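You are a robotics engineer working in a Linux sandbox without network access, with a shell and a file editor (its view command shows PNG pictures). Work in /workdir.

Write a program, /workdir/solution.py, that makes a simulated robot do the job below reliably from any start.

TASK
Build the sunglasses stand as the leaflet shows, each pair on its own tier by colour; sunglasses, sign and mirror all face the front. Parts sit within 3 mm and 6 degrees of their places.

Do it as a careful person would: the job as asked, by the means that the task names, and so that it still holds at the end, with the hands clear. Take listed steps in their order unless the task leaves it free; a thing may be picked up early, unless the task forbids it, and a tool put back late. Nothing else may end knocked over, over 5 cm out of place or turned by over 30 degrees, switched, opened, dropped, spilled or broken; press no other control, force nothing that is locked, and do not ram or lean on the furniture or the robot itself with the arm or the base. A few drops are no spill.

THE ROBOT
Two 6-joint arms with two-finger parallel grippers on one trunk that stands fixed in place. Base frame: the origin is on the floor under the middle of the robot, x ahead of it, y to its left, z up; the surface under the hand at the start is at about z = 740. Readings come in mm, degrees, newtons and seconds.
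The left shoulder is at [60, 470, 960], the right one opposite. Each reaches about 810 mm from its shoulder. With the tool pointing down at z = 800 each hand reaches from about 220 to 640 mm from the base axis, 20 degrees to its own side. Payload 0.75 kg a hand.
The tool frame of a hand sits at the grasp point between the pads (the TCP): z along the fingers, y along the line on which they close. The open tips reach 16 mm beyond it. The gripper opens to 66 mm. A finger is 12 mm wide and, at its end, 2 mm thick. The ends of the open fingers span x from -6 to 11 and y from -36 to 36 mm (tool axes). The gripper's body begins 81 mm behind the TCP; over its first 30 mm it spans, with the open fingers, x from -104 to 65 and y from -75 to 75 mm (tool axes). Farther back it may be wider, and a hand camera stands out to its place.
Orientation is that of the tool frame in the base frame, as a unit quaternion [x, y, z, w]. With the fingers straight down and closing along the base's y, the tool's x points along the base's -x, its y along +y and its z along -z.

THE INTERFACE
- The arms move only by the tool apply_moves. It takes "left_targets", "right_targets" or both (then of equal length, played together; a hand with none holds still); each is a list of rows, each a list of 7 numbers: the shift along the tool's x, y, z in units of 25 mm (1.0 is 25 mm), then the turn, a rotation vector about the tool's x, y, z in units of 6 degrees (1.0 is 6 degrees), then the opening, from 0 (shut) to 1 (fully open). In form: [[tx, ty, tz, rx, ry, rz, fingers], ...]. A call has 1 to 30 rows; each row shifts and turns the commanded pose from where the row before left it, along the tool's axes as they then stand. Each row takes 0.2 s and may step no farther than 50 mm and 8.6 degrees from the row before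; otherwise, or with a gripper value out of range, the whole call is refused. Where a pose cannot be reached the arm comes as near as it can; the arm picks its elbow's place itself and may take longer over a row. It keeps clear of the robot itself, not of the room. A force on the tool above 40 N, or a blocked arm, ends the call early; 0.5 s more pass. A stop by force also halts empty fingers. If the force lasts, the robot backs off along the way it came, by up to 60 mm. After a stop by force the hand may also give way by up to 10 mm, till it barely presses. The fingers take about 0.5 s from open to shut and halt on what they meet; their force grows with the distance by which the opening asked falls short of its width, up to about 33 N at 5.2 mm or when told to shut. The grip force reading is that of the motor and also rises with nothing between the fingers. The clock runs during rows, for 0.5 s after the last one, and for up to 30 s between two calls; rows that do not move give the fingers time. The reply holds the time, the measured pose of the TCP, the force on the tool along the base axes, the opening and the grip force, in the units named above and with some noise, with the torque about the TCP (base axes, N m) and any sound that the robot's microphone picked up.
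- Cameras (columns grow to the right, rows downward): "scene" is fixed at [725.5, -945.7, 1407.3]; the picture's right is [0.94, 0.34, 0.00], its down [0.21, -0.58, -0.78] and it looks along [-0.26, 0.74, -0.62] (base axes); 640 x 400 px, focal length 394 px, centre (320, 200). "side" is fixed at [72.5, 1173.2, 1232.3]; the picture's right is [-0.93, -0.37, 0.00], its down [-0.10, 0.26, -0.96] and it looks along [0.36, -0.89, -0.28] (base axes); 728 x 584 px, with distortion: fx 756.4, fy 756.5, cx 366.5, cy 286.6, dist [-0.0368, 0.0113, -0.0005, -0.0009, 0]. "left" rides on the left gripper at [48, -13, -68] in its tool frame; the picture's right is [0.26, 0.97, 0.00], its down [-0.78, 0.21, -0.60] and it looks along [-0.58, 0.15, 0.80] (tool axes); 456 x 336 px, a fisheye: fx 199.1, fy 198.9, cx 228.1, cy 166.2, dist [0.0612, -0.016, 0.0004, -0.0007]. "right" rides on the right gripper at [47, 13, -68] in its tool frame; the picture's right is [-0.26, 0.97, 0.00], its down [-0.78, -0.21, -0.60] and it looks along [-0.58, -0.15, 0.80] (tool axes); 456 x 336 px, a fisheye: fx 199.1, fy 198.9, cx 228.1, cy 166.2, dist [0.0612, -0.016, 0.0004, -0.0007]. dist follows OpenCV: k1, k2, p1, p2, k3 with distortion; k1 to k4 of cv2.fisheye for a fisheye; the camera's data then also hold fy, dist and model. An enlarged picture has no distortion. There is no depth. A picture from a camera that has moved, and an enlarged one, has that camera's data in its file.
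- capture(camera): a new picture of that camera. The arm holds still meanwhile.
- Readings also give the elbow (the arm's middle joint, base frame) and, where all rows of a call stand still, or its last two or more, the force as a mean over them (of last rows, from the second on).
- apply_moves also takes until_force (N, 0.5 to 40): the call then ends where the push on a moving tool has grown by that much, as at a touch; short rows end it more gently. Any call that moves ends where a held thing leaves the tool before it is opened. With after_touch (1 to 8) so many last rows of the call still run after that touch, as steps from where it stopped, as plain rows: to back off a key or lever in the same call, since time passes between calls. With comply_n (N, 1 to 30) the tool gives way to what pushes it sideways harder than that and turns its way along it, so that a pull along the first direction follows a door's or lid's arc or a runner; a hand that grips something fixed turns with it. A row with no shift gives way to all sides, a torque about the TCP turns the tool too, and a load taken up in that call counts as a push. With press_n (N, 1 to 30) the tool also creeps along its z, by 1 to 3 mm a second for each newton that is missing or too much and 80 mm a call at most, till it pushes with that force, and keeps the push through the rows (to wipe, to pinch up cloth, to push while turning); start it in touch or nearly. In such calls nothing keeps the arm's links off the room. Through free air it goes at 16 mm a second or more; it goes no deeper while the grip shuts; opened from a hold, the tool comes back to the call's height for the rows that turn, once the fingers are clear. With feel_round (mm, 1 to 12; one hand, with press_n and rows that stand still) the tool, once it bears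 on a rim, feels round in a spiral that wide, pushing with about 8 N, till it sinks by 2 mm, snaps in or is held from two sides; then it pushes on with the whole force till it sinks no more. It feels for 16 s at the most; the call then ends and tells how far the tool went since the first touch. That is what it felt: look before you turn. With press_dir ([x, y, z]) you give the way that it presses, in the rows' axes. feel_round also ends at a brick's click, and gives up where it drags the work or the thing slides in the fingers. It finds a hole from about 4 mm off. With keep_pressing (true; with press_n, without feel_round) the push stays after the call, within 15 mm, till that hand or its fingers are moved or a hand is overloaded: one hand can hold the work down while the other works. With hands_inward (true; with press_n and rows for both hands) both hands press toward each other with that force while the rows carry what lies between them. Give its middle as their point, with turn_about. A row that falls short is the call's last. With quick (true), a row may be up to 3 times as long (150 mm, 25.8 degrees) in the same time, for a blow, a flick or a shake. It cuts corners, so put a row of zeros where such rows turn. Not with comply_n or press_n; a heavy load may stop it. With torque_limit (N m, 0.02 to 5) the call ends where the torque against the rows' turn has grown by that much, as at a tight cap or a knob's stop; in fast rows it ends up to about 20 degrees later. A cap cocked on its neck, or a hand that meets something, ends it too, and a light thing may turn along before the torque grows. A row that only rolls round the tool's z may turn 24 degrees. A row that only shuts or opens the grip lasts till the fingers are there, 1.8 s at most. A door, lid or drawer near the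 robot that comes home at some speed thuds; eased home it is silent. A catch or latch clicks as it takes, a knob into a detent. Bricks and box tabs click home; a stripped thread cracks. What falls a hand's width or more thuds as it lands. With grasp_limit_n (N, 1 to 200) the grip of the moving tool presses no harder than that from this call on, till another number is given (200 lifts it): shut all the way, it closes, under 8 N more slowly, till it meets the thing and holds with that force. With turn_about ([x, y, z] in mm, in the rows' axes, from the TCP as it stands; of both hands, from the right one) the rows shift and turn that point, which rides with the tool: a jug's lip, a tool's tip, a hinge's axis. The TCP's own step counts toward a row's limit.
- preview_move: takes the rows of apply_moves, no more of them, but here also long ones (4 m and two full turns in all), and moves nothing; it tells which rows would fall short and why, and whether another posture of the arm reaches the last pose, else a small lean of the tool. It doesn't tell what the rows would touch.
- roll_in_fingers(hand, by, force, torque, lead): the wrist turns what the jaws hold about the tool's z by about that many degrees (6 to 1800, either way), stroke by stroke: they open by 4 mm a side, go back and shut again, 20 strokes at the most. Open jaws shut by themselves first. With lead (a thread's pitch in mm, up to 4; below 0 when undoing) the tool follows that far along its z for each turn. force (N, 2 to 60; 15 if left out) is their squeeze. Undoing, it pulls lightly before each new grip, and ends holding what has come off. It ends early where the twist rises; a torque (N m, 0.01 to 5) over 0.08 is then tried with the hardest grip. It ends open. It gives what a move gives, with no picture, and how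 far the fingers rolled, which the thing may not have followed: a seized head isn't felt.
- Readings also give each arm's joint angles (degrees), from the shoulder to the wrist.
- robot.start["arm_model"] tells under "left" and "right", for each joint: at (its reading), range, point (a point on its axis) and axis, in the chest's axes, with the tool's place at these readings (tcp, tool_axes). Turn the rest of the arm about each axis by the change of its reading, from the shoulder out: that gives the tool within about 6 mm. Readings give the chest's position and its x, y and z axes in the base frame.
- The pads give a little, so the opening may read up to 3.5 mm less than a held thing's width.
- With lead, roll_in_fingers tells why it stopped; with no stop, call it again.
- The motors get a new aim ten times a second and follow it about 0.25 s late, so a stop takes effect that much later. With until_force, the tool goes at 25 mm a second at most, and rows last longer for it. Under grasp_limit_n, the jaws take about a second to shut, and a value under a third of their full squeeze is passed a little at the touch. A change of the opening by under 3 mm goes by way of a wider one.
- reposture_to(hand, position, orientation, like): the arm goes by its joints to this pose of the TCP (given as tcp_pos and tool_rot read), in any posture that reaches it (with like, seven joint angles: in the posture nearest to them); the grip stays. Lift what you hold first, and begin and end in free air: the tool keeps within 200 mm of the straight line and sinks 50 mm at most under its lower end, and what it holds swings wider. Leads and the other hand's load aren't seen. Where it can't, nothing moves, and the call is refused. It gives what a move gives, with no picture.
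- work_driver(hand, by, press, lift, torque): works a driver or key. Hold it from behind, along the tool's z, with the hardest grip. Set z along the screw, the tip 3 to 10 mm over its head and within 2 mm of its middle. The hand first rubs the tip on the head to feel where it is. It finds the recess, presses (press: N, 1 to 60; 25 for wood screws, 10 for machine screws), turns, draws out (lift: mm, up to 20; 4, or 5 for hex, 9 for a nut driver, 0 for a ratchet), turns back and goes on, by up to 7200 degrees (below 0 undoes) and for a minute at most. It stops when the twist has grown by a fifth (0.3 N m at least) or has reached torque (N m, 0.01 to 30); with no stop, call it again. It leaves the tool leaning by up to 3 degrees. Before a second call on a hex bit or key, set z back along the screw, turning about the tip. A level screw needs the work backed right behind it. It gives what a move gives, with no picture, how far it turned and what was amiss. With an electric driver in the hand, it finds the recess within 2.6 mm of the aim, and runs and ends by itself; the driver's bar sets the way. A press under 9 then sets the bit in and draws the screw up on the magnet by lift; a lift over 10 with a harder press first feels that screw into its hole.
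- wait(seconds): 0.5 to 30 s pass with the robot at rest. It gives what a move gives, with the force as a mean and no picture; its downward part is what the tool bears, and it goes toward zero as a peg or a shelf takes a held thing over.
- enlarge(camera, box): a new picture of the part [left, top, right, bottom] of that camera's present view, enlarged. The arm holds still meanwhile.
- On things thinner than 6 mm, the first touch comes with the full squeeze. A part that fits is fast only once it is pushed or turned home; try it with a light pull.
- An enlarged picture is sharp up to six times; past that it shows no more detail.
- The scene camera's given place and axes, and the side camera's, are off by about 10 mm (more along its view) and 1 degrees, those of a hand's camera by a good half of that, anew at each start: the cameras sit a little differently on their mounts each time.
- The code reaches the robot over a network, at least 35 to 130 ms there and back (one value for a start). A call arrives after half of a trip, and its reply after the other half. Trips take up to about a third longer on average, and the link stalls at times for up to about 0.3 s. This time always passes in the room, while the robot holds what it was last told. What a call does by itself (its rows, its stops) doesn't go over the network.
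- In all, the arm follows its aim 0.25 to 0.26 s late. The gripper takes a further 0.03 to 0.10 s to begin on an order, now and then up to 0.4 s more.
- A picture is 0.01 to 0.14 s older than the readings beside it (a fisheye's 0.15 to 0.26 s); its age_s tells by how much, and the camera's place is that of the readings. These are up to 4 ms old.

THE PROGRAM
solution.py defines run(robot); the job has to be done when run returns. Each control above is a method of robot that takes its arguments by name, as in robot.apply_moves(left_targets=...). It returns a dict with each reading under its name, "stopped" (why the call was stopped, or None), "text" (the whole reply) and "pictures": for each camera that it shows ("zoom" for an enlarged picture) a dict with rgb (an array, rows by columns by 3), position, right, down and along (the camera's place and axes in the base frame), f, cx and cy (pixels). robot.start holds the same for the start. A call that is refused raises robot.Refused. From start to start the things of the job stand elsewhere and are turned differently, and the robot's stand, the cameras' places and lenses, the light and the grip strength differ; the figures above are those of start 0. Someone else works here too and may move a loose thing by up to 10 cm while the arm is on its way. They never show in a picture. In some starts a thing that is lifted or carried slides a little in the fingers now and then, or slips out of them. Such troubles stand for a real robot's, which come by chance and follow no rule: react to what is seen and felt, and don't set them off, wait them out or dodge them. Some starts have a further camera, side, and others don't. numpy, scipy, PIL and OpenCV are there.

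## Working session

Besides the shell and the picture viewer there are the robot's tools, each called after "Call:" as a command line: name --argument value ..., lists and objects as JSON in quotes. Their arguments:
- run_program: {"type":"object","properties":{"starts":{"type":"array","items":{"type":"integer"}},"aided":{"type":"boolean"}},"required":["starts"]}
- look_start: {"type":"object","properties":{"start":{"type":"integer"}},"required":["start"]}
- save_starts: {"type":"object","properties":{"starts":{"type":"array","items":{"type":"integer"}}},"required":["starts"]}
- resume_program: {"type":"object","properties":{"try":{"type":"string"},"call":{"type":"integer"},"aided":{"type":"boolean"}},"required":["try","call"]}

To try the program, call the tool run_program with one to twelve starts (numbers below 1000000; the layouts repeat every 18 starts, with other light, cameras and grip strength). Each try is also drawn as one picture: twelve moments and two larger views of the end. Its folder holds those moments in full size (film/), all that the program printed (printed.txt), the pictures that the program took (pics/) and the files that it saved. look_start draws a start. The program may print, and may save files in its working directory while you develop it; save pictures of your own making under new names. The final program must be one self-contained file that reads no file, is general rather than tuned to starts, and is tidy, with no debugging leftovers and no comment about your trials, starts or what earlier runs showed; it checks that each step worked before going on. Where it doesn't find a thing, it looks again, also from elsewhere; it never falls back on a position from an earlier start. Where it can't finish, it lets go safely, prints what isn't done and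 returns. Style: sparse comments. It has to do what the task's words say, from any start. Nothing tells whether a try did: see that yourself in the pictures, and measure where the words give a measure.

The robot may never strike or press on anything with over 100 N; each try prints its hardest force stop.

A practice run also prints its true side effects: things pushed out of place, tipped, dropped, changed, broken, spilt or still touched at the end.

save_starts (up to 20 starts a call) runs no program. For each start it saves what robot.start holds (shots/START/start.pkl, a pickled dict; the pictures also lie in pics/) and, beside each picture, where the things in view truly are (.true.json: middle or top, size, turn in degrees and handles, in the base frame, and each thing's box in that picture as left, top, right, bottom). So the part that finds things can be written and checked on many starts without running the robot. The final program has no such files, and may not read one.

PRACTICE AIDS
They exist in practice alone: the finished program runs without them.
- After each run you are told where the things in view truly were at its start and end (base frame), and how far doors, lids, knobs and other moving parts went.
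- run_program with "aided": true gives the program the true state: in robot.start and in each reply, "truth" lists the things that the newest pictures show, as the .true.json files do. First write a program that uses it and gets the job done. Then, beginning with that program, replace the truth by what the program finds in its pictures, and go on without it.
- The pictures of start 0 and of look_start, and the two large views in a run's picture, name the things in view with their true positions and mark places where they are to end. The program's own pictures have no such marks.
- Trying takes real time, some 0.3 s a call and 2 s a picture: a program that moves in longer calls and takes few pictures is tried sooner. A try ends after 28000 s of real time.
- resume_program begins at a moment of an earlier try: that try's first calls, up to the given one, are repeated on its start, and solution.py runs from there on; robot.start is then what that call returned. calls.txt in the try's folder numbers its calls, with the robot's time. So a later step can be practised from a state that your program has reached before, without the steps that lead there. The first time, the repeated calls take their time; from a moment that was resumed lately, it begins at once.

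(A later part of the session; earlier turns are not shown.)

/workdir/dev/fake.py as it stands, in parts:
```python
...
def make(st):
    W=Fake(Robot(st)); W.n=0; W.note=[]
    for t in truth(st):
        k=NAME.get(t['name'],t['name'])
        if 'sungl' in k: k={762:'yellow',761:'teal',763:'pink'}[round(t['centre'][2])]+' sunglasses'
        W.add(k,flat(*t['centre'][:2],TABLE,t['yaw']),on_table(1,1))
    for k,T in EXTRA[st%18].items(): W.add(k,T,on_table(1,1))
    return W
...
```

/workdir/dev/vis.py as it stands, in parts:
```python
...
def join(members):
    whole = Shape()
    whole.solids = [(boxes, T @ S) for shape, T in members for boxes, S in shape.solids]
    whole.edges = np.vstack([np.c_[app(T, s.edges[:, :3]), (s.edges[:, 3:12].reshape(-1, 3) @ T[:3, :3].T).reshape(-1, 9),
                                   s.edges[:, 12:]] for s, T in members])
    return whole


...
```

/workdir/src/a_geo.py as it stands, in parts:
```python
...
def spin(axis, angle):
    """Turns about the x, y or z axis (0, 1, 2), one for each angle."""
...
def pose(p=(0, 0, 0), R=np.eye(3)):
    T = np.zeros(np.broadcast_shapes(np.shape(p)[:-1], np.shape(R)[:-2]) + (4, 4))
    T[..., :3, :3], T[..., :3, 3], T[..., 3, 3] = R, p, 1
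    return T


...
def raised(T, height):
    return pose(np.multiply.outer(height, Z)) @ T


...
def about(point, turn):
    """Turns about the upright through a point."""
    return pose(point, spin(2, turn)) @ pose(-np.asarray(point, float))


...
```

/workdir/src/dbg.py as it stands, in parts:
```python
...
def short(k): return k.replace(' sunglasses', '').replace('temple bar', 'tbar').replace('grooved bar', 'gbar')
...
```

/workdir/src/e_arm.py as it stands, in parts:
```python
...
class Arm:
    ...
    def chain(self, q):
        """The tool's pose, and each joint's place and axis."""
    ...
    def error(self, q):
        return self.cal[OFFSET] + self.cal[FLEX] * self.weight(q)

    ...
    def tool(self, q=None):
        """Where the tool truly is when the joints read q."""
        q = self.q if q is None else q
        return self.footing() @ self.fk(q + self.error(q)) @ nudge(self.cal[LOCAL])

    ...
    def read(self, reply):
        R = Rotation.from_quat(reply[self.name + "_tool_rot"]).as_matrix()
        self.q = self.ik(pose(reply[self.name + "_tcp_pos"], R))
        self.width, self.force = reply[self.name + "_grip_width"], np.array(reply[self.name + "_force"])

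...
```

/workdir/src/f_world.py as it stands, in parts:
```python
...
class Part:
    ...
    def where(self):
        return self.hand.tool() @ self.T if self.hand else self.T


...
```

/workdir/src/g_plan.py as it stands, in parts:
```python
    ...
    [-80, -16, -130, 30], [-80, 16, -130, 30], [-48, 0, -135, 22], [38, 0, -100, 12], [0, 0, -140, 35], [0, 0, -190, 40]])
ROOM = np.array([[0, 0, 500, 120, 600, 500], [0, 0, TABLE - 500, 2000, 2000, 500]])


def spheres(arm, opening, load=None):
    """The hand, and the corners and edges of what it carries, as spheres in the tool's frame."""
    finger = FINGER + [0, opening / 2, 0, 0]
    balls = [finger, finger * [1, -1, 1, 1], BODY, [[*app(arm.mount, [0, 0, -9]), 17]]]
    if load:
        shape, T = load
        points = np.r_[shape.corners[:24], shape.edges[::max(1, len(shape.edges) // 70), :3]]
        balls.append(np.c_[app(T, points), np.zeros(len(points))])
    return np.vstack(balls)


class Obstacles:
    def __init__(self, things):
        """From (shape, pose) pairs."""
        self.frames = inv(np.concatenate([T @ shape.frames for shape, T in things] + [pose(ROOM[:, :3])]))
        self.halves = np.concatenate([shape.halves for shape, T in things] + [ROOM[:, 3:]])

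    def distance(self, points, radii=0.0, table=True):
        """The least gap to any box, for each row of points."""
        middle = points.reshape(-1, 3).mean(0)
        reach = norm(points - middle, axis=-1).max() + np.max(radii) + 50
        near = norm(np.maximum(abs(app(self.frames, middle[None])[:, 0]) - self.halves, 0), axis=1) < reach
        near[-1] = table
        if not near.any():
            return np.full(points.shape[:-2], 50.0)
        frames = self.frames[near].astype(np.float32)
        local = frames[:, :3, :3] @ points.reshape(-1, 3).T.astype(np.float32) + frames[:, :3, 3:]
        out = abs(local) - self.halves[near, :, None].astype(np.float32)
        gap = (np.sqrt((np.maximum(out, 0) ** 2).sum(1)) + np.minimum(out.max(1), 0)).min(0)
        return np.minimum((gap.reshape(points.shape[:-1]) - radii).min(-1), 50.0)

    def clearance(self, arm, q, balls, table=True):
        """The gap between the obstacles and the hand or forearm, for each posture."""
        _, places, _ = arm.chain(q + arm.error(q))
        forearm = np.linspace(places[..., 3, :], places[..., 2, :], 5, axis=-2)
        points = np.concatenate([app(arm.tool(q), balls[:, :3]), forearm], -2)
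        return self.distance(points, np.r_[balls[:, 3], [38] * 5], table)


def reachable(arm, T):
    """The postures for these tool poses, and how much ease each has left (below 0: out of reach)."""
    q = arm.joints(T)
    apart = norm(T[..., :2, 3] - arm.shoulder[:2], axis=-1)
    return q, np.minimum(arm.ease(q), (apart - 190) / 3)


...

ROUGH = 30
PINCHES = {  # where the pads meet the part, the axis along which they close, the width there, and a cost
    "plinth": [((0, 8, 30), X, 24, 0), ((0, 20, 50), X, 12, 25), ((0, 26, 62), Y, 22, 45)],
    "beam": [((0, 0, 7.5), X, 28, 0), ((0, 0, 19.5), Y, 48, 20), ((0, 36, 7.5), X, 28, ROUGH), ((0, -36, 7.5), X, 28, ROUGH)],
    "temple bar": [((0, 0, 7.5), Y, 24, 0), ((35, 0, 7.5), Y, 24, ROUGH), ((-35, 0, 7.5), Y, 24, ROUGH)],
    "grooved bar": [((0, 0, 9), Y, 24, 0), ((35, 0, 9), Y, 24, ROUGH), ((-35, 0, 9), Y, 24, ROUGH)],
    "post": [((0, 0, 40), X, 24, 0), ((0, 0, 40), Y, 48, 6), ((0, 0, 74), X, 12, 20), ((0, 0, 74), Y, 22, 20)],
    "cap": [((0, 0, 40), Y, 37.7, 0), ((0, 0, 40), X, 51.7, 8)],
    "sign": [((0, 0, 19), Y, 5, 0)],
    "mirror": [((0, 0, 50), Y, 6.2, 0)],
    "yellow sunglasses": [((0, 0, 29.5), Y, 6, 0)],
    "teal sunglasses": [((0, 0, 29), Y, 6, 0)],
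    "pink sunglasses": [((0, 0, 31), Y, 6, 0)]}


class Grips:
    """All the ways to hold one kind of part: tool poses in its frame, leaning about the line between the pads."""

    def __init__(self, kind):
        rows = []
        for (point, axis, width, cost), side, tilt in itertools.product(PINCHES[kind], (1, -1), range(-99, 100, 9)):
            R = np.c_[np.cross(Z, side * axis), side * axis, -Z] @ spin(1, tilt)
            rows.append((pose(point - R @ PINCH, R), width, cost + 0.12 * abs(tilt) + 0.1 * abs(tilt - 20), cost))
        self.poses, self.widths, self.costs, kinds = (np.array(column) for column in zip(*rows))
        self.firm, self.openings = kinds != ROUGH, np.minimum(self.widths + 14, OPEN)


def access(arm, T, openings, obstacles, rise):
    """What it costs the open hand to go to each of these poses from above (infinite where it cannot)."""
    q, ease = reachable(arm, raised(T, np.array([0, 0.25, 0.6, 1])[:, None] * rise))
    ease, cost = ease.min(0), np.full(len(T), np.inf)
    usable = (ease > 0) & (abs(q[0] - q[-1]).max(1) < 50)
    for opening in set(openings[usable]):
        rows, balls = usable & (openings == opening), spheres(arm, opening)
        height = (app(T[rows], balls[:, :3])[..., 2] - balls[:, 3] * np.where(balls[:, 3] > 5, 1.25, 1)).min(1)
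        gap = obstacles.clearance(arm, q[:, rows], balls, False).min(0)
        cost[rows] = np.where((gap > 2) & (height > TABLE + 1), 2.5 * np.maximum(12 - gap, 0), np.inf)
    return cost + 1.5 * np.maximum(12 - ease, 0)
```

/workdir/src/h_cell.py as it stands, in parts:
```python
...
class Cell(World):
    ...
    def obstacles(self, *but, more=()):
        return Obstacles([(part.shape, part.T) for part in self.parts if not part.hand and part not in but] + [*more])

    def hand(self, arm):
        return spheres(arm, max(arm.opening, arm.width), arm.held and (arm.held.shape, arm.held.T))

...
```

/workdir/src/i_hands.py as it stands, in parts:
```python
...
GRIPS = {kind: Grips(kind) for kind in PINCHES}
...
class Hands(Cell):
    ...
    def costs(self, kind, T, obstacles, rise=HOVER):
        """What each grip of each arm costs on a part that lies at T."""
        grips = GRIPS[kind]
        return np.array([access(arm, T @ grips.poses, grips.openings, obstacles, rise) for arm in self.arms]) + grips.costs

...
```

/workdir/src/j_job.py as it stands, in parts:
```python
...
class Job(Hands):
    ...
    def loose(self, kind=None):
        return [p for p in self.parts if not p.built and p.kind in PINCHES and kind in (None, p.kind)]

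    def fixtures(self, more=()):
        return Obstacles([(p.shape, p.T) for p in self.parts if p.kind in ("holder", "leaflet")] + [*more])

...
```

```bash
cd /workdir; cp -r src bak_ctx5; cat dev/p3.py; python - <<'E'
p='src/g_plan.py'; s=open(p).read()
s=s.replace('''ROOM = np.array([[0, 0, 500, 120, 600, 500], [0, 0, TABLE - 500, 2000, 2000, 500]])''',
'''ROOM = np.array([[0, 0, 500, 120, 600, 500], [0, 0, 455, 165, 520, 455], [0, 0, TABLE - 500, 2000, 2000, 500]])''')
a=s.index('class Obstacles:'); b=s.index('def reachable(')
s=s[:a]+'''def limb(arm, q, balls):
    """The hand's spheres and the forearm's in the base frame, for each posture: middles and radii."""
    _, places, _ = arm.chain(q + arm.error(q))
    forearm = np.linspace(places[..., 3, :], places[..., 2, :], 5, axis=-2)
    return np.concatenate([app(arm.tool(q), balls[:, :3]), forearm], -2), np.r_[balls[:, 3], [38] * 5]


class Obstacles:
    def __init__(self, things, balls=(np.zeros((0, 3)), []), room=ROOM):
        """From (shape, pose) pairs and spheres."""
        self.frames = inv(np.concatenate([pose(balls[0]), *(T @ shape.frames for shape, T in things), pose(room[:, :3])]))
        self.halves = np.concatenate([0 * balls[0], *(shape.halves for shape, T in things), room[:, 3:]])
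        self.radii = np.pad(balls[1], (0, len(self.halves) - len(balls[1])))

    def distance(self, points, radii=0.0, table=True):
        """The least gap to any box, for each row of points."""
        middle = points.reshape(-1, 3).mean(0)
        reach = norm(points - middle, axis=-1).max() + np.max(radii) + 50 + self.radii
        near = norm(np.maximum(abs(app(self.frames, middle[None])[:, 0]) - self.halves, 0), axis=1) < reach
        near[-1] &= table
        gap, flat_points = np.full(points.size // 3, 100.0), points.reshape(-1, 3).T.astype(np.float32)
        for rows in np.array_split(np.flatnonzero(near), 1 + near.sum() * len(gap) // 300000):
            frames = self.frames[rows].astype(np.float32)
            out = abs(frames[:, :3, :3] @ flat_points + frames[:, :3, 3:]) - self.halves[rows, :, None].astype(np.float32)
            gaps = np.sqrt((np.maximum(out, 0) ** 2).sum(1)) + np.minimum(out.max(1), 0) - self.radii[rows, None]
            gap = np.minimum(gap, gaps.min(0, initial=100))
        return np.minimum((gap.reshape(points.shape[:-1]) - radii).min(-1), 50.0)

    def clearance(self, arm, q, balls, table=True):
        """The gap between the obstacles and the hand or forearm, for each posture."""
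        return self.distance(*limb(arm, q, balls), table)


'''+s[b:]
a=s.index('ROUGH = 30')
s=s[:a]+'''ROUGH = 30


def pair(x, y, z, axis, width, cost=ROUGH):
    return [((x, y, z), axis, width, cost), ((-x, -y, z), axis, width, cost)]


def bar_pinches(high, end):
    return [((0, 0, high), Y, 24, 0), *pair(30, 0, high, Y, 24), *pair(end, 0, high, Y, 24, ROUGH + 10)]


def glasses_pinches(half):
    return [((0, 0, half + 8), Y, 6, 0), *pair(64, 0, half + 4, Y, 6),
            *(((x, y, half + 11), X, 3.2, ROUGH) for x in (-69.5, 69.5) for y in (30, 70))]


PINCHES = {  # where the pads meet the part, the axis along which they close, the width there, and a cost
    "plinth": [((0, 8, 30), X, 24, 0), ((0, 20, 50), X, 12, 25), ((0, 26, 62), Y, 22, 29)],
    "beam": [((0, 0, 7.5), X, 28, 0), ((0, 0, 19.5), Y, 48, 20), *pair(0, 42, 6.5, X, 28),
             *pair(8, 42, 6, Z, 12), *pair(-8, 42, 6, Z, 12), ((0, 0, 14), X, 28, ROUGH)],
    "temple bar": [*bar_pinches(7.5, 62), *pair(30, 0, 5, Z, 10), *pair(0, 7, 5, Z, 10)],
    "grooved bar": [*bar_pinches(9, 50), *pair(30, 8, 7.5, Z, 15), *pair(-30, 8, 7.5, Z, 15), *pair(0, 8, 7.5, Z, 15)],
    "post": [((0, 0, 40), X, 24, 0), ((0, 0, 40), Y, 48, 6), ((0, 0, 74), X, 12, 20), ((0, 0, 74), Y, 22, 20),
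             ((0, 0, 15), X, 24, ROUGH), ((0, 0, 15), Y, 48, ROUGH)],
    "cap": [((0, 0, 40), Y, 37.7, 0), ((0, 0, 40), X, 51.7, 8), ((0, 0, 22), Y, 37.7, ROUGH), ((0, 0, 22), X, 51.7, ROUGH),
            *pair(10, 0, 26.7, Z, 53.5), *pair(0, 5, 26.7, Z, 53.5)],
    "sign": [((0, 0, 19), Y, 5, 0), *pair(31, 0, 17, Y, 5), ((0, 0, -2), Y, 5, ROUGH),
             *pair(26, 2.5, 9, Z, 38), *pair(-26, 2.5, 9, Z, 38)],
    "mirror": [((0, 0, 50), Y, 6.2, 0), *pair(36, 0, 46, Y, 6.2), *pair(38, 0, 22, Y, 6.2),
               *pair(0, 2.5, -6, X, 36), *pair(28, 2.5, 31, Z, 62), *pair(-28, 2.5, 31, Z, 62)],
    "yellow sunglasses": glasses_pinches(21.5), "teal sunglasses": glasses_pinches(21), "pink sunglasses": glasses_pinches(23)}


class Grips:
    """All the ways to hold one kind of part: tool poses in its frame, leaning about the line between the pads.
    A bar far out may be met askew: the shutting fingers then turn it."""

    def __init__(self, kind):
        rows = []
        for (point, axis, width, cost), side, tilt in itertools.product(PINCHES[kind], (1, -1), range(-180, 180, 9)):
            down = Y if axis is Z else -Z
            grip = pose(point, np.c_[np.cross(side * axis, down), side * axis, down] @ spin(1, tilt)) @ pose(-PINCH)
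            for skew in (0, -20, 20, -35, 35) if "bar" in kind and axis is Y and 26 < abs(tilt) < 55 else (0,):
                rows.append((about(point, skew) @ grip, grip, width, min(width + 14 + 0.75 * abs(skew), OPEN), abs(skew),
                             cost + 1.5 * abs(skew)))
        columns = [np.array(column) for column in zip(*rows)]
        poses, openings = columns[0], columns[3]
        own, hands = Obstacles([(SHAPES[kind], np.eye(4))], room=ROOM[:0]), np.array([spheres(o) for o in openings])
        free = own.distance(app(poses @ pose(np.outer([0, -15, -35], Z))[:, None], hands[..., :3]), hands[..., 3]).min(0) > 1
        self.poses, self.squared, self.widths, self.openings, self.skews, self.costs = (c[free] for c in columns)
        self.firm = self.costs < ROUGH
        self.upright = (-self.squared[:, 2, 2] > 0.6) & (abs(self.squared[:, 2, 1]) < 0.1) & (kind not in SLOTS)
        points, bodies = (app(self.poses, p[None]) for p in (PINCH, -120 * Z))
        crossed = abs(self.poses[:, :3, 1] @ self.poses[:, :3, 1].T) < 0.5
        self.shareable = (crossed | (norm(points - points[:, 0], axis=2) > 20)) & (norm(bodies - bodies[:, 0], axis=2) > 195)


def access(arm, T, openings, obstacles, rise):
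    """What it costs the open hand to go to each of these poses from above (infinite where it cannot)."""
    cost, rows = np.full(len(T), np.inf), np.flatnonzero((T[:, 2, 2] < 0.2) & (abs(T[:, 2, 1]) < 0.5))
    q, ease = reachable(arm, raised(T[rows], np.array([0, 0.25, 0.6, 1])[:, None] * rise))
    ease, tilt = ease.min(0), np.degrees(np.arctan2(T[rows, 2, 0], -T[rows, 2, 2]))
    usable = (ease > 0) & (abs(q[0] - q[-1]).max(1) < 50)
    for opening in set(openings[rows[usable]]):
        some, balls = usable & (openings[rows] == opening), spheres(opening, arm)
        height = (app(T[rows[some]], balls[:, :3])[..., 2] - balls[:, 3] * np.where(balls[:, 3] > 5, 1.25, 1)).min(1)
        some[some] = height > TABLE + 0.5
        if some.any():
            gap = obstacles.clearance(arm, q[:, some], balls, False).min(0)
            cost[rows[some]] = np.where(gap > 2, 2.5 * np.maximum(12 - gap, 0), np.inf)
    cost[rows] += 1.5 * np.maximum(12 - ease, 0) + 0.12 * abs(tilt) + 0.1 * abs(tilt - 20)
    return cost
'''
s=s.replace('''def spheres(arm, opening, load=None):''','''def spheres(opening, arm=None, load=None):''').replace('''[[*app(arm.mount, [0, 0, -9]), 17]]]''','''[[*app(arm.mount, [0, 0, -9]), 17] if arm else [53, 0, -75, 22]]]''')
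open(p,'w').write(s)
p='src/h_cell.py'; s=open(p).read()
s=s.replace("spheres(arm, max(arm.opening, arm.width), arm.held","spheres(max(arm.opening, arm.width), arm, arm.held")
open(p,'w').write(s)
E
cat > dev/p4.py <<'E'
from fake import *
from i_hands import *
for k,g in GRIPS.items(): print(k,len(g.poses),g.firm.sum(),g.upright.sum(),(g.skews>0).sum(),end='; ')
print()
for st in range(18):
    W=make(st); out=[]
    for p in W.loose():
        G=GRIPS[p.kind]; c=W.costs(p.kind,p.T,W.fixtures() if p.kind not in SLOTS else W.obstacles(p)); a,g=np.unravel_index(c.argmin(),c.shape)
        if not G.firm[g] or c.min()>60: out.append('%s%s %.0f sk%d x%d'%(dbg.short(p.kind),p.T[:2,3].round(),c.min(),G.skews[g],app(G.poses[g],PINCH)[0]))
    print(st,' | '.join(out))
E
cd dev; time python p4.py
```

```text
from fake import *
from j_job import *
E=EXTRA; 
if abs(heading(E[12]['sign'][:3,0])-119)<5:
    E[12]['sign']=E[12]['sign']@flat(0,0,0,180); E[12]['holder']=E[12]['mirror']@inv(SLOTS['mirror']); pickle.dump(E,open('extra.pkl','wb'))
for st in range(18):
    W=make(st); row=[]
    fixed=[p for p in W.parts if p.kind in('holder','leaflet')]
    for p in W.loose():
        ob=Obstacles([(q.shape,q.T) for q in fixed]); c=W.costs(p,p.T,ob,25)
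        if not np.isfinite(c).any():
            a=min(W.arms,key=lambda a:norm((a.shoulder-p.T[:3,3])[:2])); d=(p.T[:3,3]-a.shoulder)[:2]
            row.append('%s d%.0f phi%.0f'%(dbg.short(p.kind),norm(d),(heading(p.T[:3,0])-heading(d)+90)%180-90))
    pl=W.loose('plinth')[0]; h=[p for p in W.parts if p.kind=='holder'][0]
    print('%2d'%st,'pl',pl.T[:2,3].round(),round(heading(pl.T[:3,0])),'holder',h.T[:2,3].round(),round(heading(h.T[:3,0])),row)
plinth 107 107 66 0; beam 430 104 108 0; temple bar 812 66 342 296; grooved bar 1092 80 346 300; post 424 266 130 0; cap 640 160 88 0; sign 640 80 0 0; mirror 620 80 0 0; yellow sunglasses 266 58 108 0; teal sunglasses 266 58 108 0; pink sunglasses 272 58 108 0; 
0 gbar[ 727. -490.] 77 sk35 x0 | gbar[ 678. -131.] 53 sk20 x0
1 gbar[639. -50.] 117 sk35 x-50 | gbar[ 611. -197.] 47 sk20 x0
2 gbar[ 710. -245.] 47 sk20 x0
3 gbar[627. -50.] 53 sk20 x0 | tbar[ 712. -411.] 49 sk20 x0
4 tbar[ 668. -163.] 44 sk20 x0
5 gbar[630. -65.] 73 sk35 x0 | tbar[ 700. -233.] inf sk0 x0 | tbar[ 756. -525.] 75 sk35 x0
6 
7 gbar[ 732. -401.] 52 sk20 x0 | mirror[654. 239.] inf sk0 x0
8 gbar[ 648. -117.] 72 sk35 x0 | tbar[ 719. -310.] 67 sk35 x0
9 gbar[619. -71.] 50 sk20 x0 | tbar[ 698. -133.] 55 sk20 x0
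10 gbar[617.  12.] 75 sk35 x0 | tbar[ 733. -438.] 68 sk35 x0
11 
12 gbar[600.  65.] 60 sk0 x-30
13 
14 gbar[ 722. -433.] 66 sk35 x0
15 
16 gbar[ 696. -281.] 47 sk20 x0 | tbar[ 750. -461.] 45 sk20 x0
17 gbar[625. -72.] 77 sk35 x0 | tbar[ 689. -247.] 118 sk35 x62 | mirror[689. 140.] inf sk0 x0 | sign[640. 148.] inf sk0 x0
real	0m5.438s
user	0m5.145s
sys	0m0.167s
```

```bash
cd /workdir; python - <<'E'
p='src/g_plan.py'; s=open(p).read()
s=s.replace('''            for skew in (0, -20, 20, -35, 35) if "bar" in kind and axis is Y and 26 < abs(tilt) < 55 else (0,):
                rows.append((about(point, skew) @ grip, grip, width, min(width + 14 + 0.75 * abs(skew), OPEN), abs(skew),
''','''            skews = (20, 35, 44) if "bar" in kind else (12, 22) if kind in SLOTS else ()
            for skew in [0, *np.outer(skews, (1, -1)).flat] if axis is Y and 26 < abs(tilt) < 55 else [0]:
                rows.append((about(point, skew) @ grip, grip, width, min(width + 14 + 0.75 * abs(skew), OPEN), skew,
''').replace("self.firm = self.costs < ROUGH","self.firm = (self.costs < ROUGH) & (self.skews == 0)")
open(p,'w').write(s)
E
cd dev; sed -i 's/if not G.firm\[g\] or c.min()>60/if c.min()>70 or p.kind in SLOTS and not G.firm[g]/' p4.py; time python p4.py | grep -v '^[0-9]* $'
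```

```text
plinth 107 107 66 0; beam 430 104 108 0; temple bar 940 66 450 212; grooved bar 1216 80 454 212; post 424 266 130 0; cap 640 160 88 0; sign 892 80 0 126; mirror 888 80 0 134; yellow sunglasses 266 58 108 0; teal sunglasses 266 58 108 0; pink sunglasses 272 58 108 0; 
0 gbar[ 727. -490.] 77 sk-35 x0
1 gbar[639. -50.] 95 sk-44 x0
5 gbar[630. -65.] 73 sk35 x0 | tbar[ 700. -233.] 131 sk-44 x62 | tbar[ 756. -525.] 75 sk35 x0
7 mirror[654. 239.] 36 sk-12 x0
8 gbar[ 648. -117.] 72 sk35 x0
10 gbar[617.  12.] 75 sk35 x0
17 gbar[625. -72.] 77 sk-35 x0 | tbar[ 689. -247.] 85 sk-44 x0 | mirror[689. 140.] inf sk0 x0 | sign[640. 148.] 51 sk22 x0
real	0m8.628s
user	0m8.280s
sys	0m0.212s
```

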